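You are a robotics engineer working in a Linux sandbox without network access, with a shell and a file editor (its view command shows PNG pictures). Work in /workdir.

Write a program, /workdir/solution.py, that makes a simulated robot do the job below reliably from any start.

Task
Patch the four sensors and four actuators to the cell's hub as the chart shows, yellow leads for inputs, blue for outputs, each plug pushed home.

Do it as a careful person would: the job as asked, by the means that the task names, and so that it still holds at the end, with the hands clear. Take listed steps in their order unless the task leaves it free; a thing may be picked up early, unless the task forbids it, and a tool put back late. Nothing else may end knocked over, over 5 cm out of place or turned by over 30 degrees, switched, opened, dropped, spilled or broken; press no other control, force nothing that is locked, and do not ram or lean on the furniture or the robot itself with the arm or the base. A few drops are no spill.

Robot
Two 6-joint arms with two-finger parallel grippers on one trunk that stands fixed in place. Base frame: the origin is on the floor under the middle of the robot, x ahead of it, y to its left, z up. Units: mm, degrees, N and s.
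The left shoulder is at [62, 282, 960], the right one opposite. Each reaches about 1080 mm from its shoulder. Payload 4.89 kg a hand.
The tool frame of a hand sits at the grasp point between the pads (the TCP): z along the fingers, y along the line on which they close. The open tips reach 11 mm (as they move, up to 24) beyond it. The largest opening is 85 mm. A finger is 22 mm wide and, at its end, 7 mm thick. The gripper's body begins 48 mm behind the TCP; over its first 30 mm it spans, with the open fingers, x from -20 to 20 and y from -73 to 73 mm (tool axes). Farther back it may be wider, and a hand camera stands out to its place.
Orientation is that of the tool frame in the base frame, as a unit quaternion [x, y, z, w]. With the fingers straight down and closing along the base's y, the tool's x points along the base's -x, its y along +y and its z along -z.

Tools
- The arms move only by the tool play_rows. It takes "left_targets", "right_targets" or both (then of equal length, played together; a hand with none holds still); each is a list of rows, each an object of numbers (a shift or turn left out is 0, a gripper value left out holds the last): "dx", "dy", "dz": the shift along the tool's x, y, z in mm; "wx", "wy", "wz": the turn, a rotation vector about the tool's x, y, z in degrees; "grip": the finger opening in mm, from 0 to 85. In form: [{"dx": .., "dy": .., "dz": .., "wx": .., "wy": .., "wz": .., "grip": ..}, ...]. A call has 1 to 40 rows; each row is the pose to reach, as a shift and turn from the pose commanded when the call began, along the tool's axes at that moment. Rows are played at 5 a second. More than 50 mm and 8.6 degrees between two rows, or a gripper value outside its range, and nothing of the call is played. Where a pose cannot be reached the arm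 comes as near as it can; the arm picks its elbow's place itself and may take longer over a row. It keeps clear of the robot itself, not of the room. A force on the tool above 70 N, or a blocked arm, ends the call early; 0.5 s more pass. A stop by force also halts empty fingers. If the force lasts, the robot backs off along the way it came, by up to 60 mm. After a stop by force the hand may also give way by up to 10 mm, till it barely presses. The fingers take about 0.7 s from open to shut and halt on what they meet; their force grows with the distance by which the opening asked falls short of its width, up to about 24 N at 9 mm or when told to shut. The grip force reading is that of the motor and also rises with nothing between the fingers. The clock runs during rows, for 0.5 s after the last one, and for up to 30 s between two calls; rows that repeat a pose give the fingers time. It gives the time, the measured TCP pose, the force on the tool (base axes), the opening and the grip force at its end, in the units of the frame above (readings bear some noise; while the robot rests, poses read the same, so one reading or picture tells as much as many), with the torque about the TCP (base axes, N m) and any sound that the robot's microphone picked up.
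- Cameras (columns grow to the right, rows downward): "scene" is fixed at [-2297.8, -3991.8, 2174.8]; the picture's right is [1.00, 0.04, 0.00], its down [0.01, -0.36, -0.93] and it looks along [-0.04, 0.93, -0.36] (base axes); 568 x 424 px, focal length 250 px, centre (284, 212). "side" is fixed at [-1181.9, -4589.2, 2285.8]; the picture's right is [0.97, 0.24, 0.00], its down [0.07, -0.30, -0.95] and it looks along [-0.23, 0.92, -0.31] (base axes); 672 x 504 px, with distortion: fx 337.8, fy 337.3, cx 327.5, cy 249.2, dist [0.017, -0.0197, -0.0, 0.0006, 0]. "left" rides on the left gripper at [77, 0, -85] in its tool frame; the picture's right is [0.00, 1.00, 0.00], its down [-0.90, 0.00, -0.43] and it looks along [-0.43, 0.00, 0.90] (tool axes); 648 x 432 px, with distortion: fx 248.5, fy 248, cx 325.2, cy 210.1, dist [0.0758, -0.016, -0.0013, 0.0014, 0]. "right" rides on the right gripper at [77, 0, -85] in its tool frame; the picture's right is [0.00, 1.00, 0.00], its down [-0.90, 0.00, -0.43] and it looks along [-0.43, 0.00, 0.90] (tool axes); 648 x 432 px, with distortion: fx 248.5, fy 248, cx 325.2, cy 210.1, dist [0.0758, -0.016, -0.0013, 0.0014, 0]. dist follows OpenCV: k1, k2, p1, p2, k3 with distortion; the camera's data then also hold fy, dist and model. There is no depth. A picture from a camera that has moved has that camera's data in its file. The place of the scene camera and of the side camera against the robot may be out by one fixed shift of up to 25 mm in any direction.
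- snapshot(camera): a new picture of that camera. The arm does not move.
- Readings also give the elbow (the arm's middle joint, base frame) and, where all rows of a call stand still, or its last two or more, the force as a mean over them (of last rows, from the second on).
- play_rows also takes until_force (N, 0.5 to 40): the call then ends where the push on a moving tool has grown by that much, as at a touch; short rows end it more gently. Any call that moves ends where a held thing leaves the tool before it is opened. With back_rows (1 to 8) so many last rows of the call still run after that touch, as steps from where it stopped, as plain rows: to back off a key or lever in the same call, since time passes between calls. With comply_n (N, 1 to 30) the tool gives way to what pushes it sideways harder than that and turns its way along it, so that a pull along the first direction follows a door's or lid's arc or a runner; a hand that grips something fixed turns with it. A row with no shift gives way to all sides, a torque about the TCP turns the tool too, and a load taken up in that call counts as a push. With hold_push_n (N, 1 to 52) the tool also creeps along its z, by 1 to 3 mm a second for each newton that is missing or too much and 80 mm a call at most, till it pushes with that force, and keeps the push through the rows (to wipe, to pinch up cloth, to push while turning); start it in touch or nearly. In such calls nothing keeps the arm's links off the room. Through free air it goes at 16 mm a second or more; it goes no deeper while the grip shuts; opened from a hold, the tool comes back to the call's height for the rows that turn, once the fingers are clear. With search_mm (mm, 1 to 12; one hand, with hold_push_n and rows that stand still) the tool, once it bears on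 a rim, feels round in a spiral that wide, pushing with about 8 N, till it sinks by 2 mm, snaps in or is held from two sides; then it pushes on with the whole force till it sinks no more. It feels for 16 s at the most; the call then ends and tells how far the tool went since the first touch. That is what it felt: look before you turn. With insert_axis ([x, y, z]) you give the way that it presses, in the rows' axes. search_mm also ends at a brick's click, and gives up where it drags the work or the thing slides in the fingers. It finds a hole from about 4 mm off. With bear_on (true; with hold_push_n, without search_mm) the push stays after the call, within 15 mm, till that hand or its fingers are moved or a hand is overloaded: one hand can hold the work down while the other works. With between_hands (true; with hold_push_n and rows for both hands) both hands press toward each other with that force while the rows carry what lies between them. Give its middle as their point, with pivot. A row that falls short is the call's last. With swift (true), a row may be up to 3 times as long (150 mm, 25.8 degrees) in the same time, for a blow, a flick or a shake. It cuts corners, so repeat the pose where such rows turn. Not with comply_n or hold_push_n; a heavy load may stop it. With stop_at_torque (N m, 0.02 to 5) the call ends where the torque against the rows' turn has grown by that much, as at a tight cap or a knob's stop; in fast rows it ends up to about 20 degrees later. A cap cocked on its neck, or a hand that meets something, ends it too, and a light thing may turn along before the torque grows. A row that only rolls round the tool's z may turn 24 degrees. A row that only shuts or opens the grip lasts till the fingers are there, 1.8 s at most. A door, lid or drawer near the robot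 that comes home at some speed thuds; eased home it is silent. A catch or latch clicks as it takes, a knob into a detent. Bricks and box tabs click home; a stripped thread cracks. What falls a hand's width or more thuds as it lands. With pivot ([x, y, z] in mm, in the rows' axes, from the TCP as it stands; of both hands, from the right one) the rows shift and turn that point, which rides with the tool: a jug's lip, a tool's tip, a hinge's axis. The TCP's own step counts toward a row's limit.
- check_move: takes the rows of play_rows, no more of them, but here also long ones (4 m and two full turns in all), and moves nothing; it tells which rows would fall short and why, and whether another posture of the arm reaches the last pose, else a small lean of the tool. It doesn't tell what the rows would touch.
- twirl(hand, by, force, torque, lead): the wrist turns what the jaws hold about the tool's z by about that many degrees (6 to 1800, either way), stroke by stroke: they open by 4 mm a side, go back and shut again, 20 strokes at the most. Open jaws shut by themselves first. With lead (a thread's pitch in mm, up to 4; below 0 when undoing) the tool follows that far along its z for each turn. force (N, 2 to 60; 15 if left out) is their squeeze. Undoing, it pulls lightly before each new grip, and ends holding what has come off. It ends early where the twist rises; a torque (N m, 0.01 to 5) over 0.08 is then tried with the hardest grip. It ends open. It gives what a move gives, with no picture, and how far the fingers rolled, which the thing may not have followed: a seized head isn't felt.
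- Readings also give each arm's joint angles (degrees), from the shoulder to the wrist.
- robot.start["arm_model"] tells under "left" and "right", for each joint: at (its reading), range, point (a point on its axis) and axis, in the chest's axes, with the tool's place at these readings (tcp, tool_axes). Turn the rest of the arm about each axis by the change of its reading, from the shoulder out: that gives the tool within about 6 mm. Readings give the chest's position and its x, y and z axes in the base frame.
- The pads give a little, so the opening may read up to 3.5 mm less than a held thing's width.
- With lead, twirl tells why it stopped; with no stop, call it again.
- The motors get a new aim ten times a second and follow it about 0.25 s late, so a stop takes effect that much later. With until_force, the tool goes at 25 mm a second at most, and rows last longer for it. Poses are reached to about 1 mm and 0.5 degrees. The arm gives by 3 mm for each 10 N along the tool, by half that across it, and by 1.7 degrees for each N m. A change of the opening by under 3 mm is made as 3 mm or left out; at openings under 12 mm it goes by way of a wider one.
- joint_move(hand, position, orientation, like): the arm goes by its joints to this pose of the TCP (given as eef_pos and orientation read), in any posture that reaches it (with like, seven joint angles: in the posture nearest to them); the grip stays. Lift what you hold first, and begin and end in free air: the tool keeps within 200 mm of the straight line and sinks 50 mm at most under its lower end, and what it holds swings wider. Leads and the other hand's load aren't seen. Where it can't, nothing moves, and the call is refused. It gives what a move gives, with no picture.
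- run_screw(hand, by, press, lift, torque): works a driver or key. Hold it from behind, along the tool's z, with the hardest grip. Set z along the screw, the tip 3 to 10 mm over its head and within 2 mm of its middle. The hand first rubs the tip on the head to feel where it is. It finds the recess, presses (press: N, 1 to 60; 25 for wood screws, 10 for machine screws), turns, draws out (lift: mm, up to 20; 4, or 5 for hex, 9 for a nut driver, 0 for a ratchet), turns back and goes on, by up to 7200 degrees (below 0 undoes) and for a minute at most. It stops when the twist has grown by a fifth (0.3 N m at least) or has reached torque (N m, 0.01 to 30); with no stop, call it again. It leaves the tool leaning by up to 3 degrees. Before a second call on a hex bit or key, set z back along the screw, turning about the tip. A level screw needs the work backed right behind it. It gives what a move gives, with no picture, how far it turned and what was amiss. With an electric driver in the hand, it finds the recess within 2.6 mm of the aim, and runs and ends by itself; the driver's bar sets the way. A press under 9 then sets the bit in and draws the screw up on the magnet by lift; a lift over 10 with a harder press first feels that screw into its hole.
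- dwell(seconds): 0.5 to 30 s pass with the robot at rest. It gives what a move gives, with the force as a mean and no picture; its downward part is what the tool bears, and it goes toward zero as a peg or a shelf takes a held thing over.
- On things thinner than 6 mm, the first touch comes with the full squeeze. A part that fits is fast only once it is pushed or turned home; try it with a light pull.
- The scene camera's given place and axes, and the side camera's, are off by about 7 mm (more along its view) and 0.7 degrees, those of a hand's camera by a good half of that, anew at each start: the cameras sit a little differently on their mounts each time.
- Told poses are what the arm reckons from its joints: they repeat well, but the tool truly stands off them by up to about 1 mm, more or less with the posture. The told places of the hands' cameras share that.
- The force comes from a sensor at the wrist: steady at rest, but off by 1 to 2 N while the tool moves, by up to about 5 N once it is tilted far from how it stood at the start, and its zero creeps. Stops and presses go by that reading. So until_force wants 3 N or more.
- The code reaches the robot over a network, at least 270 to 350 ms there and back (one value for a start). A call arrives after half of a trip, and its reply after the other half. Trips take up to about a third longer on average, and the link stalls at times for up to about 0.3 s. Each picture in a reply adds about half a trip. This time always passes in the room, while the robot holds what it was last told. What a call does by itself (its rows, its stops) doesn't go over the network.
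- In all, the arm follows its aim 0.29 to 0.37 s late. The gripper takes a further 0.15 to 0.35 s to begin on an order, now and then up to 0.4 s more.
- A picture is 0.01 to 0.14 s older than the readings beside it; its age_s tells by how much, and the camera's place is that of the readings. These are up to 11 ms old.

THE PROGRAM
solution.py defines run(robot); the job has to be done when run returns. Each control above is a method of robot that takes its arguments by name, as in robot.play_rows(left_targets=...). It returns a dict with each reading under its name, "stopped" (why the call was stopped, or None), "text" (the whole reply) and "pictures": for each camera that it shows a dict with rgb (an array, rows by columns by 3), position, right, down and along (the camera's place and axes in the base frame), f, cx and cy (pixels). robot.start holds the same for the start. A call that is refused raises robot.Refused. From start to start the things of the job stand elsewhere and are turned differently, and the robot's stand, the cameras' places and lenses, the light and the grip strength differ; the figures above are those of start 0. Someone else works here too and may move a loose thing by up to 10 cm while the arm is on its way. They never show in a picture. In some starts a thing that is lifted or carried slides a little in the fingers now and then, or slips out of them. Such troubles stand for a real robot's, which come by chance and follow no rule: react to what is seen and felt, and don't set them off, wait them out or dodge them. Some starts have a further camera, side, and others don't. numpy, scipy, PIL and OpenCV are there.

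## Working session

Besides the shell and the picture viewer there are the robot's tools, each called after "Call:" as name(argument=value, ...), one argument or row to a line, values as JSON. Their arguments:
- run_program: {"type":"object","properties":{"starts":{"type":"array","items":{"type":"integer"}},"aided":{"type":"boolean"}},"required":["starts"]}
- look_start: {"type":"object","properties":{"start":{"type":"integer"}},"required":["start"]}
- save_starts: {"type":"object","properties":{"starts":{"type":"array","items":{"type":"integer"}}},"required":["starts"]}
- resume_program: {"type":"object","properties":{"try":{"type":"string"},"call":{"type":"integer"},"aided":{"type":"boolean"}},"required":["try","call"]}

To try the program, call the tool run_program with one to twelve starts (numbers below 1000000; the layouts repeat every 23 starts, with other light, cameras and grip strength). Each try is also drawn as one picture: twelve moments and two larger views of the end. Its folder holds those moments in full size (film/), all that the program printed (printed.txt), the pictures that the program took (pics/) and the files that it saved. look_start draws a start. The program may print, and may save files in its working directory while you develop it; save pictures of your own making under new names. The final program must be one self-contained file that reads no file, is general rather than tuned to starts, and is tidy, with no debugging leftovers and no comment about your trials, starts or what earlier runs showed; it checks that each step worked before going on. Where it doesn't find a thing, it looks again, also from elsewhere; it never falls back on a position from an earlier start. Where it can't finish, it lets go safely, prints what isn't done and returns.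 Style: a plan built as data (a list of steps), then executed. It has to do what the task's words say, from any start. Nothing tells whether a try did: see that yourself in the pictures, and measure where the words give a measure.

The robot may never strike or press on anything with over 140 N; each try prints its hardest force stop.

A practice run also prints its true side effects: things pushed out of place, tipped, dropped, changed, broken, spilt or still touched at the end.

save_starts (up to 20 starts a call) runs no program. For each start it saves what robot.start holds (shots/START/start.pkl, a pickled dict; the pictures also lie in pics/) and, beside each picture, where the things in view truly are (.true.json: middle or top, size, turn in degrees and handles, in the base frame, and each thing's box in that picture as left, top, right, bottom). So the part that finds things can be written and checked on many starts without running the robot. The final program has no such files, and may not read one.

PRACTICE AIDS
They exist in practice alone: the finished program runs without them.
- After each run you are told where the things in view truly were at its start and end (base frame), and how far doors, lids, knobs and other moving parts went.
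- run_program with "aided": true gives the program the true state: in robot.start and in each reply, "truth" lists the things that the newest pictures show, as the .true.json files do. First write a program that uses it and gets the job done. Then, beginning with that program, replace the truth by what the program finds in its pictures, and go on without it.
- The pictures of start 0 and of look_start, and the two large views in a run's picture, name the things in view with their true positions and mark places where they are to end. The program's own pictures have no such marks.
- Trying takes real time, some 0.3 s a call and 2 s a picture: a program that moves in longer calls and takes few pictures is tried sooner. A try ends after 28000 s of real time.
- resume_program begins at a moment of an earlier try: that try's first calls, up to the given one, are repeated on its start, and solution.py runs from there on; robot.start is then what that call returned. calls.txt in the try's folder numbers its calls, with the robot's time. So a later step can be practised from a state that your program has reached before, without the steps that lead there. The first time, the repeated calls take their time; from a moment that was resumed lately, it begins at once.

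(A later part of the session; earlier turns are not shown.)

```bash
cd /workdir/dev; cat src/70_job.py
```

```text
# ---------------------------------------------------------------- the job

HANGING_HEIGHT = 850.0
SEATED_HEIGHT = COLLAR[1]
PIN_LENGTH = PIN[1] - PIN[0]
# Views as (camera's place, target, heading of the fingers); y and the heading count toward the hand's own side.
BOARD_VIEWS = [((-220, 0, 290), (30, 0, 0), 0), ((-200, -70, 150), (70, 20, 0), 20), ((-150, 0, 95), (100, 0, 0), 0),
               ((-130, 150, 130), (30, -60, 0), -50), ((-50, 70, 210), (-40, -20, 0), -85)]
CHART_VIEWS = [((20, 0, 230), (330, 0, 120), 0), ((-30, 40, 200), (330, 0, 130), 0),
               ((20, -60, 230), (330, -60, 120), 0), ((20, 80, 230), (330, 80, 120), 0),
               ((-100, 0, 260), (330, 0, 150), 0)]
LEAD_VIEWS = [((-130, 280, 270), (-40, 280, -38), 0), ((-10, 280, 270), (120, 280, -38), 0),
              ((-130, 460, 270), (0, 460, -38), 0), ((-130, 70, 290), (-30, 70, 0), 0),
              ((-220, 200, 270), (-170, 200, -38), 0), ((30, 320, 200), (230, 320, -38), 0)]
CHECK_VIEWS = [((-30, 290, 130), (0, 40, 0), -85), ((-130, 240, 140), (10, 40, 0), -55),
               ((40, 270, 150), (10, 40, 0), -95), ((-240, 70, 150), (0, 50, 0), -5)]
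# The hand-over keeps the cord nearly straight, so that no loop can catch on a gripper. Each stage gives the
# holder's place from the hanging spot and the giver's place from the holder, as (toward the giver, up).
HAND_OVER = [((-40, 40), (170, 170)), ((-60, 130), (225, 0)), ((-50, 190), (174, -121)), ((-40, 220), (110, -180))]
# Each try at a hanging plug turns the view and swings the holder by so many degrees, and raises it so far.
CATCH_TRIES = [(0, 0, 0), (0, 0, 0), (10, 0, 100), (-10, 55, 100), (0, 55, 100), (10, -30, 100), (0, 25, 100),
               (-10, 0, 0)]
# The way of a hand that lays a lead down, as (ahead of the board's middle, above the bench).
LAYING = [(85, 300), (85, 200), (-20, 130), (-80, 35)]
EASY_PICK = 45.0
PROBES = [np.zeros(3), *(3 * heading(angle) for angle in range(0, 360, 60)), np.zeros(3)]
PUSH = 24.0
ROCKING = (-1.5, -3, -4.5, -6, -6, -4, -2, 0, 2, 4, 4, 2, 0)


@dataclass(order=True)
class Pick:
    """A way to take a lying plug."""
    cost: float
    hand: Hand = field(compare=False)
    views: list = field(compare=False)
    plug: Plug = field(compare=False)
    grasp: Pose = field(compare=False)
    pinch: Pinch = field(compare=False)


class Job:
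    """The steps of the job. Each does nothing if its end is already reached, and raises Trouble if it fails."""

    def __init__(self, robot):
        self.rig = Rig(robot)
        self.board = None
        self.wiring = {}
        self.seated = set()
        self.missed = []
        self.hanging_side = 1

    # ------------------------------------------------------------ places and ways

    def view_pose(self, hand, view, shift=0.0):
        place, target, turned = view
        middle = np.array([825.0, 0.0, BENCH_GUESS + JACK_HEIGHT]) if self.board is None else self.board.position
        mirror = [1, hand.side, 1]
        return looking(middle + np.multiply(place, mirror) + shift * LEFT, middle + np.multiply(target, mirror),
                       hand.side * turned)

    def hanging_spot(self, side):
        """Where a lead's free plug is to hang: over the bench, beside the board and in reach of both hands."""
        outward = min(side * self.board.position[1] + 280, 370)
        return np.array([self.board.position[0] - 105 - max(outward - 330, 0) / 2, side * outward, HANGING_HEIGHT])

    def is_over_board(self, point):
        return abs(self.board.local(point)[1]) < 195

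    def hand_for(self, jack):
        """The hand on a device's own side serves it; the other one reaches over to the hub."""
        colour = JACK_COLOURS[jack]
        return self.rig.on_side(SIDES[colour] if jack in DEVICES[colour] else -SIDES[colour])

    def jack_azimuth(self, jack):
        return 180 - self.hand_for(jack).side * (65 if jack in DEVICES[JACK_COLOURS[jack]] else 5)

    def seated_plug(self, hand, jack):
        return Plug(hand.board.world(JACKS[jack]) + SEATED_HEIGHT * UP, -UP)

    def over_jack(self, jack, height):
        """The pose that holds the plug for this jack so high over its place in it."""
        hand = self.hand_for(jack)
        return presenting(hand.plug, self.seated_plug(hand, jack).at(-height), self.jack_azimuth(jack))

    def holders(self):
        return [hand for hand in self.rig.hands if hand.plug]

    def park(self, *hands):
        paths = {hand: [hand.above(hand.pose), holding([540, hand.side * 400, 1030], 180, 10)]
                 for hand in hands}
        paths = {hand: path for hand, path in paths.items() if distance(hand.pose.position, path[1].position) > 20}
        if paths:
            self.rig.move(paths, grip=WIDE_OPEN)

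    @staticmethod
    def travel(hand, goal, **options):
        """Goes up, across above the cords on the board, and down to the goal."""
        hand.move(hand.above(hand.pose), hand.above(goal), goal, **options)

    # ------------------------------------------------------------ getting to know the cell

    def survey(self, hand):
        """Finds the board, and from its jacks how the hand's camera sits."""
        self.park(self.rig.other(hand))
        for shift in (0, 150, -150):
            if self.board is None:
                self.board = find_board(hand.look_from(self.view_pose(hand, BOARD_VIEWS[0], shift), grip=WIDE_OPEN))
        if self.board is None:
            raise Trouble("the board isn't in sight")
        views = [hand.look_from(self.view_pose(hand, view), grip=WIDE_OPEN) for view in BOARD_VIEWS]
        board, mount_error, good = calibrate(views, self.board)
        if not good:
            raise Trouble("the jacks aren't where the board has them")
        self.board, hand.board, hand.mount_error = board, board, mount_error

    def study_chart(self):
        """Reads the chart from place to place, till two readings agree."""
        hand, readings = self.rig.on_side(self.board.position[1] - 20), []
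        self.park(self.rig.other(hand))
        for pose in filter(hand.reaches, (self.view_pose(hand, view) for view in CHART_VIEWS)):
            self.travel(hand, pose, grip=WIDE_OPEN)
            self.wiring = read_chart(hand.look())
            if self.wiring and self.wiring in readings:
                return
            readings.append(self.wiring)
        raise Trouble("the chart can't be read")

    # ------------------------------------------------------------ taking a lead

    def easiest_pick(self, hand, colour, views, plugs):
        """The cheapest way in which the hand can take one of the plugs, or None. What failed before costs more."""
        picks = [Pick(cost + sum(8 * pose.is_near(old, 180) + 8 * pose.is_near(old) for old in self.missed),
                      hand, views, plug, pose, pinch)
                 for plug in plugs if plug.misfit < GOOD_FIT and abs(plug.axis[2]) < 0.6
                 for cost, pose, pinch in flat_grasps(colour, plug, plugs, views, hand.board)]
        return next((pick for pick in sorted(picks)
                     if hand.reaches(pick.grasp) and hand.reaches(pick.grasp.shifted(60 * UP))), None)

    def find_lead(self, colour):
        """Looks over the bench, from place to place, till it sees a loose lead that is easy to take."""
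        picks = []
        for side, view in product((SIDES[colour], -SIDES[colour]), LEAD_VIEWS):
            hand = self.rig.on_side(side)
            poses = [self.view_pose(hand, view, shift * side) for shift in (-40, 40)]
            if not all(map(hand.reaches, poses)):
                continue
            self.park(self.rig.other(hand))
            self.travel(hand, poses[0], grip=WIDE_OPEN)
            views = [hand.look(), hand.look_from(poses[1])]
            across = side * (view[1][1] + np.arange(-260, 260, 3))
            region = self.board.position + grid(np.arange(-270, 270, 3), across, np.arange(4, 54, 3) - JACK_HEIGHT)
            plugs = [settled(plug, bench_height(hand.board)) for plug in find_plugs(views, colour, region, LEVEL_AXES)]
            picks += filter(None, [self.easiest_pick(hand, colour, views, plugs)])
            if picks and min(picks).cost < EASY_PICK:
                break
        if not picks:
            raise Trouble(f"no loose {colour} lead is in sight and in reach")
        return min(picks)

    def take_lead(self, jacks):
        """Picks a lead up by one plug, unless one is already in hand or in one of the jacks."""
        if self.holders() or not self.seated.isdisjoint(jacks):
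            return
        colour = JACK_COLOURS[jacks[0]]
        pick = self.find_lead(colour)
        hand, plug = pick.hand, pick.plug
        self.missed.append(pick.grasp)
        self.park(self.rig.other(hand))
        self.travel(hand, pick.grasp.shifted(-55 * pick.grasp.axes[:, 2]), grip=50)
        close_up = hand.look()
        now = fit_plug([close_up], colour, plug, give=np.array([30, 30, 0.1]), swing=np.array([1, 1, 0.005]))
        if now.misfit > 1.5 * GOOD_FIT or distance(now.centre, plug.centre) > 4 or now.axis @ plug.axis < 0.97:
            raise Trouble("the plug no longer lies where it was seen")
        refined = settled(fit_plug([*pick.views, close_up], colour, plug), bench_height(hand.board))
        grasp = pick.grasp.shifted(refined.centre - plug.centre)
        if intrusion(grasp.world(hand_outline(pick.pinch.opening)), hand.board) > 0.5:
            raise Trouble("the plug lies nearer to the board than it seemed")
        hand.grip(pick.pinch.opening)
        hand.move(grasp.shifted(22 * UP), stride=12)
        hand.move(grasp, stride=6, until_force=8)
        if distance(hand.pose.position, grasp.position) < 2.2:
            hand.grip(0)
        if not hand.pinches(pick.pinch.width):
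            hand.grip(pick.pinch.opening)
            hand.move(hand.pose.shifted(60 * UP), stride=20)
            raise Trouble("the fingers didn't get the lead")
        hand.plug, self.hanging_side = now.seen_from(hand.pose), hand.side
        self.missed.pop()

    @staticmethod
    def hanging_from(hand, point):
        """The pose that holds the hand's plug at the point, with the cord leaving toward the other hand."""
        return holding(point, 180 - hand.side * 90, 0) if hand.holds_flat() else holding(point, 180 - hand.side * 75)

    def hang(self, holder, spot):
        """Lets the lead hang from the holder alone, with its free plug at the spot."""
        giver = self.rig.other(holder)
        inward, upward = (66, 280 - holder.stub()) if holder.holds_flat() else (40, 220)
        goal = self.hanging_from(holder, spot + upward * UP - inward * giver.side * LEFT)
        if giver.plug:
            self.hand_over(giver, holder, spot)
        elif holder.holds_flat() and holder.pose.position[2] < HANGING_HEIGHT:
            self.lift(holder, goal, spot)
        elif distance(holder.pose.position[:2], spot[:2]) > 200 or self.is_over_board(holder.pose.position):
            self.park(giver)
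            clear = goal.position[2] + 80
            holder.move(holder.above(holder.pose, clear), holder.above(goal, clear), stride=25)
        if distance(holder.pose.position, goal.position) > 5:
            holder.move(goal, stride=14)

    def lift(self, holder, goal, spot):
        """Raises a lead from the bench along its own line, so that it doesn't sweep the others."""
        here = holder.pose
        foot = here.position - 90 * holder.plug.carried_by(here).axis
        over = goal.shifted((foot - spot) * [1, 1, 0])
        height = goal.position[2] + 80 * any(map(self.is_over_board, np.linspace(foot, spot, 10)))
        low = holder.above(over.shifted(-130 * UP), 0)
        holder.move(here.shifted(50 * UP), holder.above(here.toward(low, 0.3), low.position[2] - 80), low, stride=30)
        holder.move(holder.above(over, height), holder.above(goal, height), stride=14)

    def hand_over(self, giver, holder, spot):
        """Takes the holder above the giver, which then lets go."""
        away = giver.side * LEFT
        stages = HAND_OVER if giver.pose.position[2] > holder.pose.position[2] + 100 else HAND_OVER[1:]
        span = 1 - giver.stub() / 270 if giver.holds_flat() else 0.87
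        places = [(spot + np.dot(own, [away, UP]), span * np.dot(apart, [away, UP])) for own, apart in stages]
        self.rig.move({holder: [self.hanging_from(holder, place) for place, _ in places],
                       giver: [self.hanging_from(giver, place + apart) for place, apart in places]}, stride=25)
        giver.grip(50)
        giver.move(giver.pose.shifted(50 * away + 40 * UP))

    def shake_loose(self, holder):
        """Tips the holder over, so that a cord that lies on it slides off."""
        here = holder.pose
        tipped = holding(here.position + 30 * UP, 180 - holder.side * 90, -50)
        while not holder.reaches(tipped) and distance(tipped.position, here.position) > 5:
            tipped = here.toward(tipped, 0.85)
        holder.move(tipped)
        self.rig.wait(1.0)
        holder.move(here)

    def catch(self, jack, jacks):
        """Takes the plug for this jack upright, as it hangs from the other hand."""
        hand, colour = self.hand_for(jack), JACK_COLOURS[jack]
        holder, home = self.rig.other(hand), self.hanging_spot(self.hanging_side)
        if hand.ready or holder.plug is None or not self.seated.isdisjoint(jacks):
            return
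        self.hang(holder, home)
        hung, free_end, seen = holder.pose, holder.pose.local(home), False
        for attempt, (aside, swing, rise) in enumerate(CATCH_TRIES):
            spot = home + rise * UP
            swung = Pose.placing(free_end, spot, turn(holder.side * swing * UP) @ hung.axes)
            if attempt and not holder.reaches(swung):
                continue
            azimuth = 180 - hand.side * (aside + (70 if hand.side == self.hanging_side else 45))
            first, second = (holding(spot + 70 * heading(azimuth + turned) + 45 * UP, azimuth + turned)
                             for turned in (hand.side * 25, -hand.side * 25))
            if attempt == 2 and not seen:
                self.park(hand)
                self.shake_loose(holder)
            if distance(hand.pose.position, first.position) > 250:
                self.travel(hand, first, grip=WIDE_OPEN)
            else:
                hand.move(backed(hand.pose, 35), first, grip=WIDE_OPEN)
            if not holder.pose.is_near(swung):
                holder.move(swung, stride=4)
            if attempt:
                self.rig.wait(1.5)
            views = [hand.look(), hand.look_from(second)]
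            if holder.plug is None:
                raise Trouble("the lead slipped out of the fingers")
            span = np.arange(-70, 71, 2.5)
            found = find_plugs(views, colour, spot + grid(span, span, span), HANGING_AXES)
            if found:
                seen = True
                plug = min(found, key=lambda plug: distance(plug.centre, spot) + 200 * plug.misfit)
                azimuth = catching_azimuth(hand, plug, azimuth)
                if azimuth is None:
                    free_end = holder.pose.local(plug.centre)
                elif self.take_hanging(hand, colour, plug, views, azimuth):
                    return
        self.lay_down()
        raise Trouble("no plug hung still where it could be taken")

    def take_hanging(self, hand, colour, plug, views, azimuth):
        """Looks at the plug from close by and grips it if it hangs still; tells whether it did."""
        grasp = upright_grasp(plug, azimuth)
        hand.move(backed(grasp, 65), backed(grasp, 35), stride=25, grip=CATCH_OPENING)
        views = [*views, hand.look()]
        plug = fit_plug(views, colour, plug)
        if plug.misfit > GOOD_FIT or unrest(views[-1], hand.look(), colour, plug) > 0.15:
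            return False
        self.close_on(hand, colour, sharpened(views, plug), azimuth)
        return True

    def close_on(self, hand, colour, plug, azimuth):
        """Grips an upright plug and notes how it sits in the fingers."""
        hand.move(upright_grasp(plug, azimuth), stride=15)
        hand.grip(0)
        if hand.pinches(2 * PLUG_RADIUS):
            held = plug.seen_from(hand.pose)
            held = Plug(held.centre * [1, 0, 1], unit(held.axis * [1, 0, 1]))
            slide = body_end(hand.look(), colour, held.carried_by(hand.pose))
            if slide is not None and abs(slide) < 2:
                hand.plug, hand.ready, hand.slid = Plug(held.at(slide), held.axis), True, slide
                return
        self.let_go(hand)
        raise Trouble("the fingers didn't get the plug")

    @staticmethod
    def still_ready(hand, colour):
        """Notes how far the plug has slid in the fingers, and tells whether it can still be pushed home."""
        if hand.ready:
            slide = body_end(hand.look(), colour, hand.plug.carried_by(hand.pose))
            hand.ready = slide is not None and -3.5 < hand.slid + slide < 5.5
            if hand.ready:
                hand.plug, hand.slid = Plug(hand.plug.at(slide), hand.plug.axis), hand.slid + slide
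        return hand.ready

    def lay_down(self):
        """Lays the lead in hand out straight on the bench, on its holder's side of the board."""
        holder = max(self.rig.hands, key=lambda hand: (hand.plug is not None, hand.side * self.hanging_side))
        spot = self.hanging_spot(holder.side)
        if len(self.holders()) == 2:
            self.hang(holder, spot)
        self.park(self.rig.other(holder))
        self.hang(holder, spot)
        beside = self.board.position * [1, 0, 1] + spot * LEFT - JACK_HEIGHT * UP
        holder.move(*(holding(beside + [ahead, 0, height], 180) for ahead, height in LAYING), stride=25)
        holder.grip(50)
        self.park(holder)

    # ------------------------------------------------------------ plugging in

    def carry(self, jacks):
        """Brings both plugs over their jacks, the second one a little aside."""
        if not self.seated.isdisjoint(jacks):
            return
        (port, device), colour = jacks, JACK_COLOURS[jacks[0]]
        first, second = map(self.hand_for, jacks)
        if not (first.ready and second.ready):
            raise Trouble("the plugs aren't both in hand")
        gap = JACKS[device][0] - JACKS[port][0]
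        aside = second.side * 40 * LEFT + (np.clip(gap, -90, 90) - gap) * AHEAD
        goals = {first: self.over_jack(port, 35), second: self.over_jack(device, 75).shifted(aside)}
        middle, paths = (first.pose.position + second.pose.position) / 2, {}
        for hand, goal in goals.items():
            level = Pose(middle + hand.side * 97 * LEFT, hand.pose.axes).at_height(TRAVEL_HEIGHT)
            paths[hand] = [hand.pose.toward(level, 0.5).shifted(hand.side * 20 * LEFT), level,
                           hand.above(goal), goal]
        self.rig.move(paths, stride=30)
        if not all([self.still_ready(hand, colour) for hand in goals]):
            raise Trouble("a plug has moved in the fingers")

    def plug_in(self, jack):
        """Pushes a plug home in the jack."""
        hand, colour = self.hand_for(jack), JACK_COLOURS[jack]
        if jack in self.seated:
            return
        for _ in range(3):
            if hand.ready:
                hand.move(self.over_jack(jack, 30), stride=20)
            if not self.still_ready(hand, colour):
                break
            if self.push_home(hand, self.over_jack(jack, 0)):
                self.seated.add(jack)
                return
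        hand.ready = False
        raise Trouble(f"the plug didn't go home in {jack}")

    @staticmethod
    def find_hole(hand, home):
        """Sets the pin down gently, at the jack's middle and then round it; tells whether it has sunk in."""
        rim = home.position[2] + PIN_LENGTH
        for aside in PROBES:
            hand.move(home.shifted(aside + (PIN_LENGTH + 3) * UP), stride=10)
            hand.press(8, comply_n=1)
            if hand.pose.position[2] < rim - 1.4:
                return True
            rim = max(rim, hand.pose.position[2])
            hand.move(hand.pose.shifted(9 * UP))
        return False

    def push_home(self, hand, home):
        """Presses the plug in, rocking it if it sticks, and eases off; tells whether it snapped in."""
        self.rig.heard("snap")
        if not self.find_hole(hand, home):
            return False
        hand.press(PUSH, comply_n=1)
        snapped = self.rig.heard("snap")
        if not snapped:
            hand.press(PUSH, ROCKING, pivot=hand.plug.at(COLLAR[1] + PIN_LENGTH / 2).tolist())
            snapped = self.rig.heard("snap")
        hand.press(1, comply_n=1)
        return snapped

    @staticmethod
    def let_go(hand):
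        """Opens just enough for an upright plug, and backs away from it and its cord."""
        hand.grip(24)
        back = backed(hand.pose, 25).shifted(20 * UP)
        hand.move(back, back.shifted(-60 * back.axes[:, 2]), stride=15)

    def leave(self, jack):
        """Takes the hand away from the plug that it has seated."""
        hand = self.hand_for(jack)
        if hand.plug:
            self.let_go(hand)
        self.park(hand)

    def confirm(self, jacks):
        """Makes sure that both plugs are still in, if one was heard to come out."""
        if self.rig.heard("pop"):
            self.inspect()
        if not self.seated.issuperset(jacks):
            raise Trouble("a plug has come out again")

    def inspect(self):
        """Looks at every seated plug, and forgets those that aren't home."""
        doubtful = set(self.seated)
        for hand in self.rig.hands:
            for pose in filter(hand.reaches, (self.view_pose(hand, view) for view in CHECK_VIEWS)):
                if any(SIDES[JACK_COLOURS[jack]] == hand.side for jack in doubtful):
                    self.park(self.rig.other(hand))
                    self.travel(hand, pose, grip=WIDE_OPEN)
                    view = hand.look()
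                    doubtful = {jack for jack in doubtful
                                if not stands_at(view, JACK_COLOURS[jack], self.seated_plug(hand, jack))}
        self.seated -= doubtful

    # ------------------------------------------------------------ after trouble

    def unplug(self, jacks):
        """Makes ready for a new try: draws a single seated plug out again if its partner can't follow it."""
        for jack, empty in permutations(jacks):
            if jack in self.seated and empty not in self.seated and not self.hand_for(empty).ready:
                self.pull_out(jack, empty)
        if self.seated.isdisjoint(jacks):
            self.rise()

    def pull_out(self, jack, empty):
        """Takes the plug out of the jack, while its partner is kept near the empty one."""
        hand, other, colour = self.hand_for(jack), self.hand_for(empty), JACK_COLOURS[jack]
        plug, azimuth = self.seated_plug(hand, jack), self.jack_azimuth(jack)
        if other.plug:
            other.move(self.over_jack(empty, 75).shifted(other.side * 30 * LEFT), stride=20)
        else:
            self.park(other)
        grasp = upright_grasp(plug, azimuth)
        self.travel(hand, grasp.shifted(-60 * grasp.axes[:, 2]), grip=PASS_OPENING)
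        self.close_on(hand, colour, plug, azimuth)
        hand.move(hand.pose.shifted(25 * UP), stride=4)
        self.seated.remove(jack)
        self.still_ready(hand, colour)

    def rise(self):
        """Lifts what the hands hold over the board clear of it."""
        low = [hand for hand in self.holders() if self.is_over_board(hand.pose.position)]
        if low:
            self.rig.move({hand: [hand.above(hand.pose)] for hand in low}, stride=25)

    def give_up(self, jacks):
        """Leaves the lead on the bench, or on the board if one of its plugs is in."""
        if self.holders() and self.seated.isdisjoint(jacks):
            self.rise()
            self.lay_down()
        for hand in self.holders():
            self.let_go(hand)
        self.park(*self.rig.hands)
```

```bash
cd /workdir/dev; cat src/10_core.py src/20_hand.py src/80_plan.py
```

```text
"""Patches four sensors and four actuators to the cell's hub, as the chart shows.

The hands' cameras find the board and read the chart. Then, lead by lead: one hand lifts a lead from the bench, the
other takes the hanging plug upright, they change roles for the second plug, and both plugs are pushed home till they
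snap in. Lengths are in mm, angles in degrees and forces in N. The plan is at the end of the file.
"""
from dataclasses import dataclass, field
from itertools import combinations, permutations, product

import cv2
import numpy as np
from scipy.ndimage import gaussian_filter1d
from scipy.optimize import least_squares
from scipy.spatial.distance import cdist
from scipy.spatial.transform import Rotation

UP = np.array([0.0, 0.0, 1.0])
AHEAD = np.array([1.0, 0.0, 0.0])
LEFT = np.array([0.0, 1.0, 0.0])


class Trouble(Exception):
    """A step didn't work."""


# ---------------------------------------------------------------- geometry

def unit(vector):
    vector = np.asarray(vector, float)
    return vector / np.linalg.norm(vector, axis=-1, keepdims=True)


def distance(a, b):
    return float(np.linalg.norm(np.subtract(a, b)))


def heading(degrees):
    """The level direction that lies so many degrees to the left of straight ahead."""
    return np.array([np.cos(np.radians(degrees)), np.sin(np.radians(degrees)), 0.0])


def turn(rotation_vector):
    return Rotation.from_rotvec(rotation_vector, degrees=True).as_matrix()


def turn_between(start, end):
    """The rotation vector, in the axes of start, that takes start to end."""
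    return Rotation.from_matrix(start.T @ end).as_rotvec(degrees=True)


def angle_between(a, b):
    return float(np.degrees(np.arccos(np.clip(unit(a) @ unit(b), -1, 1))))


def frame(z, x):
    """Axes with this z, and an x as near to the given one as can be."""
    z = unit(z)
    x = unit(x - (x @ z) * z)
    return np.column_stack([x, np.cross(z, x), z])


def frame_about(axis):
    return frame(axis, np.eye(3)[np.argmin(np.abs(axis))])


def grid(*ranges):
    return np.stack(np.meshgrid(*ranges, indexing="ij"), -1).astype(float)


@dataclass
class Pose:
    position: np.ndarray
    axes: np.ndarray

    @staticmethod
    def placing(local, point, axes):
        """The pose with these axes that puts its own point `local` at `point`."""
        return Pose(np.asarray(point, float) - axes @ local, axes)

    def world(self, local):
        return np.asarray(local) @ self.axes.T + self.position

    def local(self, points):
        return (np.asarray(points) - self.position) @ self.axes

    def shifted(self, shift):
        return Pose(self.position + shift, self.axes)

    def at_height(self, height):
        return self.shifted((height - self.position[2]) * UP)

    def at_least(self, height):
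        return self.at_height(max(height, self.position[2]))

    def is_near(self, other, degrees=5):
        return (distance(self.position, other.position) < 15
                and np.linalg.norm(turn_between(self.axes, other.axes)) < degrees)

    @property
    def roll(self):
        """How far the y axis is turned about the vertical, from the base's y."""
        return float(np.degrees(np.arctan2(-self.axes[0, 1], self.axes[1, 1])))

    def turn_to(self, other):
        """The turn about the vertical, never by way of the back, and the tilt that is left besides."""
        roll = other.roll - self.roll
        return roll, turn_between(turn(roll * UP) @ self.axes, other.axes)

    def toward(self, other, share):
        roll, tilt = self.turn_to(other)
        return Pose(self.position + share * (other.position - self.position),
                    turn(share * roll * UP) @ self.axes @ turn(share * tilt))


# ---------------------------------------------------------------- the robot

CAMERA_MOUNT = Pose(np.array([77.0, 0.0, -85.0]), frame(np.array([-0.4305, 0.0, 0.9026]), LEFT))
WIDE_OPEN = 85.0
TRAVEL_HEIGHT = 985.0
LOWEST_WRIST = 925.0


def fingertip_reach(opening):
    return 24.0 - 13.0 * (opening / WIDE_OPEN) ** 2


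def slab(half_x, outline):
    """Corners of a prism: an outline of (y, z) points, extended by half_x either way."""
    return np.array([(x, y, z) for x in (-half_x, half_x) for y, z in outline], float)


def finger_parts(opening):
    """The palm and the fingers as convex parts, in the tool frame."""
    inner, tip = opening / 2, fingertip_reach(opening)
    knuckle = -70 - 20 * (opening / WIDE_OPEN) ** 2
    finger = [slab(11, [(inner, tip), (inner + 6, tip), (inner + 12, tip - 7), (inner + 12, tip - 38),
                        (inner, tip - 38)]),
              slab(16, [(inner, tip - 38), (inner + 26, tip - 42), (65 + opening / 10, knuckle),
                        (40, -95), (5, -85), (inner / 2, -55)])]
    palm = slab(10, [(-24, -48), (24, -48), (40, -80), (38, -100), (-38, -100), (-40, -80)])
    return finger + [part * [1, -1, 1] for part in finger] + [palm]


class Arm:
    """Where an arm can go, from the model of its joints."""
    JOINTS = [0, 1, 3, 4, 5, 6]

    def __init__(self, start, name):
        model = start["arm_model"][name]
        chest = Pose(np.array(start["chest position"]), np.array(start["chest axes"]).T)
        self.rest = np.array(model["at"])[self.JOINTS]
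        self.limits = np.array(model["range"])[self.JOINTS] + [4, -4]
        self.limits[2, 0] += 10
        self.points = chest.world(np.array(model["point"])[self.JOINTS])
        self.axes = unit(np.array(model["axis"])[self.JOINTS] @ chest.axes.T)
        tool_axes = Rotation.from_matrix(chest.axes @ np.array(model["tool_axes"]).T).as_matrix()
        self.tool = Pose(chest.world(model["tcp"]), tool_axes)

    def forward(self, angles):
        """The tool's pose, and each joint's point and axis."""
        link, points, axes = Pose(np.zeros(3), np.eye(3)), [], []
        for point, axis, spin in zip(self.points, self.axes, turn(self.axes * (angles - self.rest)[:, None])):
            points.append(link.world(point))
            axes.append(link.axes @ axis)
            link = Pose(link.world(point - spin @ point), link.axes @ spin)
        return Pose(link.world(self.tool.position), link.axes @ self.tool.axes), np.array(points), np.array(axes)

    def solve(self, goal, angles):
        """Joint angles near the given ones that reach the goal, or None."""
        for _ in range(25):
            tool, points, axes = self.forward(angles)
            error = np.r_[(goal.position - tool.position) / 300,
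                          Rotation.from_matrix(goal.axes @ tool.axes.T).as_rotvec()]
            if error @ error < 1e-5:
                return angles
            jacobian = np.vstack([np.cross(axes, tool.position - points).T / 300, axes.T])
            step = np.degrees(np.linalg.solve(jacobian.T @ jacobian + 1e-4 * np.eye(6), jacobian.T @ error))
            angles = np.clip(angles + step / max(1, np.abs(step).max() / 25), *self.limits.T)
        return None


class Hand:
    """One gripper with its camera and its latest readings.

    board is the board as this hand sees it. plug is what it holds, in the tool's frame; ready tells that this is
    held upright, fit to be pushed home, and slid how far it has moved along itself in the fingers."""

    def __init__(self, rig, name):
        self.rig, self.name = rig, name
        self.side = 1 if name == "left" else -1
        self.arm = Arm(rig.robot.start, name)
        self.mount_error = np.zeros(6)
        self.board = None
        self.plug = None
        self.ready = False
        self.slid = 0.0

    def read(self, reply):
        """Takes the hand's readings from a reply; the opening shows whether the plug is still there."""
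        self.pose = Pose(np.array(reply[self.name + "_eef_pos"], float),
                         Rotation.from_quat(reply[self.name + "_orientation"]).as_matrix())
        self.opening = reply[self.name + "_grip_width"]
        if self.opening < 2:
            self.plug = None
        self.ready = self.ready and self.plug is not None and self.pinches(2 * PLUG_RADIUS)

    def pinches(self, width):
        return abs(self.opening - width) < 1.2

    def holds_flat(self):
        """Whether the lead lies across the fingertips, as it was taken from the bench."""
        return self.plug.axis[2] < 0.4

    def stub(self):
        """How far the plug sticks out beyond the fingers; below zero if it lies on the side of the hanging cord."""
        return float(np.copysign(np.linalg.norm(self.plug.centre[:2]), self.plug.centre[0]))

    def reaches(self, pose):
        """Whether the arm gets there in its usual posture, with its wrist clear of the things on the bench."""
        guess = np.array([10.0, 45.0, 70.0, 120.0, 90.0, np.clip(self.side * pose.roll, -160, 160)])
        angles = self.arm.solve(pose, guess) if abs(pose.roll) < 168 else None
        return angles is not None and self.arm.forward(angles)[1][2:5, 2].min() > LOWEST_WRIST

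    def above(self, pose, height=TRAVEL_HEIGHT):
        """The pose raised to the height, and drawn toward the shoulder till the arm has some reach to spare."""
        high = pose.at_least(height)
        inward = unit((self.arm.points[0] - high.position) * [1, 1, 0])
        steps = (step for step in range(0, 330, 15) if self.reaches(high.shifted((step - 15) * inward)))
        return high.shifted(next(steps, 0) * inward)

    def rows(self, path, counts, grip):
        """The rows that lead through the path's poses, with so many of them for each leg."""
        rows, here = [], self.pose
        for goal, count in zip(path, counts):
            for share in np.arange(1, count + 1) / count:
                pose = here.toward(goal, share)
                values = np.r_[self.pose.local(pose.position), turn_between(self.pose.axes, pose.axes)]
                rows.append(dict(zip(("dx", "dy", "dz", "wx", "wy", "wz"), values.round(3).tolist())))
            here = goal
        return rows if grip is None else [dict(row, grip=float(grip)) for row in rows]

    def move(self, *path, **options):
        return self.rig.move({self: path}, **options)

    def press(self, force, rocking=(0,) * 12, **options):
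        """Pushes straight down with this force, while turning about the tool's y by the given angles."""
        self.rig.play({self: [{"wy": float(angle)} for angle in rocking]},
                      hold_push_n=force, insert_axis=(-UP @ self.pose.axes).tolist(), **options)

    def grip(self, opening):
        self.plug, self.ready = None, False
        self.rig.play({self: [{"grip": float(opening)}] * 3})

    def look(self):
        picture = self.rig.robot.snapshot(camera=self.name)["pictures"][self.name]
        return View(picture, self.mount_error, self.opening)

    def look_from(self, pose, **options):
        self.move(pose, **options)
        return self.look()


class Rig:
    """Both hands, moved along paths of tool poses."""
    MOST_ROWS = 40

    def __init__(self, robot):
        self.robot = robot
        self.left, self.right = self.hands = Hand(self, "left"), Hand(self, "right")
        self.sounds = ""
        self.note(robot.start)

    def other(self, hand):
        return self.right if hand is self.left else self.left

    def on_side(self, side):
        return self.left if side > 0 else self.right

    def note(self, reply):
        for hand in self.hands:
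            hand.read(reply)
        self.sounds += reply.get("heard") or ""
        return reply

    def heard(self, sound):
        """Whether there has been such a sound since this was last asked."""
        times = self.sounds.count(sound)
        self.sounds = self.sounds.replace(sound, "")
        return times > 0

    def wait(self, seconds):
        self.note(self.robot.dwell(seconds=seconds))

    def play(self, rows, **options):
        try:
            reply = self.robot.play_rows(**{hand.name + "_targets": own for hand, own in rows.items()}, **options)
        except self.robot.Refused as refusal:
            raise Trouble(f"a move was refused: {refusal}") from None
        return self.note(reply)

    def move(self, paths, stride=45.0, grip=None, **options):
        """Takes hands through equally long lists of poses together, at stride mm a row.

        Returns whether they got there; that they didn't is trouble unless a touch was to end the move."""
        legs = [[max(distance(a.position, b.position) / stride, np.hypot(*map(np.linalg.norm, a.turn_to(b))) / 7.0, 1)
                 for a, b in zip([hand.pose, *path], path)] for hand, path in paths.items()]
        counts = np.ceil(np.max(legs, axis=0)).astype(int)
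        if counts.sum() > self.MOST_ROWS:
            if len(counts) == 1:
                paths = {hand: [hand.pose.toward(path[0], 0.5), path[0]] for hand, path in paths.items()}
            return all(self.move({hand: path[part] for hand, path in paths.items()}, stride, grip, **options)
                       for part in (np.s_[:1], np.s_[1:]))
        reply = self.play({hand: hand.rows(path, counts, grip) for hand, path in paths.items()}, **options)
        if reply["stopped"] and "until_force" not in options:
            raise Trouble(f"a move was stopped: {reply['stopped']}")
        if not reply["stopped"] and not all(hand.pose.is_near(path[-1]) for hand, path in paths.items()):
            raise Trouble("a move fell short")
        return not reply["stopped"]


# ---------------------------------------------------------------- the plan

@dataclass
class Task:
    """Steps, each an action with its arguments. After trouble they are taken again from the first;
    if the tries run out, the fallback steps follow."""
    name: str
    steps: list
    tries: int
    fallback: list = ()


def opening_plan(job):
    return [*(Task(f"find the board with the {hand.name} hand", [(job.survey, hand)], 3) for hand in job.rig.hands),
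            Task("read the chart", [(job.study_chart,)], 2)]


def patching_plan(job):
    """A task for each lead, from the hub's far row to its near one, so that no cord is in the way."""
    plan = []
    for row, colour in product(range(4), SIDES):
        jacks = port, device = PORTS[colour][row], job.wiring[PORTS[colour][row]]
        steps = [(job.unplug, jacks), (job.take_lead, jacks),
                 *((job.catch, jack, jacks) for jack in (port, device, port)), (job.carry, jacks),
                 (job.plug_in, port), (job.leave, port), (job.plug_in, device), (job.leave, device),
                 (job.confirm, jacks)]
        plan.append(Task(f"patch {device} to {port}", steps, 12, [(job.give_up, jacks)]))
    return [*plan, Task("inspect the board", [(job.inspect,)], 2)]


def take_steps(name, steps):
    """Takes the steps in their order, and tells whether all of them worked."""
    try:
        for action, *arguments in steps:
            action(*arguments)
    except Trouble as trouble:
        print(f"{name}: {trouble}")
        return False
    return True


def execute(task):
    """Tries the task till it works, else falls back; tells whether it worked."""
    if any(take_steps(task.name, task.steps) for _ in range(task.tries)):
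        return True
    any(take_steps(task.name, task.fallback) for _ in range(3))
    return False


def run(robot):
    job = Job(robot)
    if all(map(execute, opening_plan(job))):
        for task in patching_plan(job):
            execute(task)
    execute(Task("clear the hands", [(job.park, *job.rig.hands)], 3))
    missing = [jack for jack in JACKS if jack not in job.seated]
    print(f"Not done: no plug is home in {', '.join(missing)}." if missing else "All eight leads are patched.")
```

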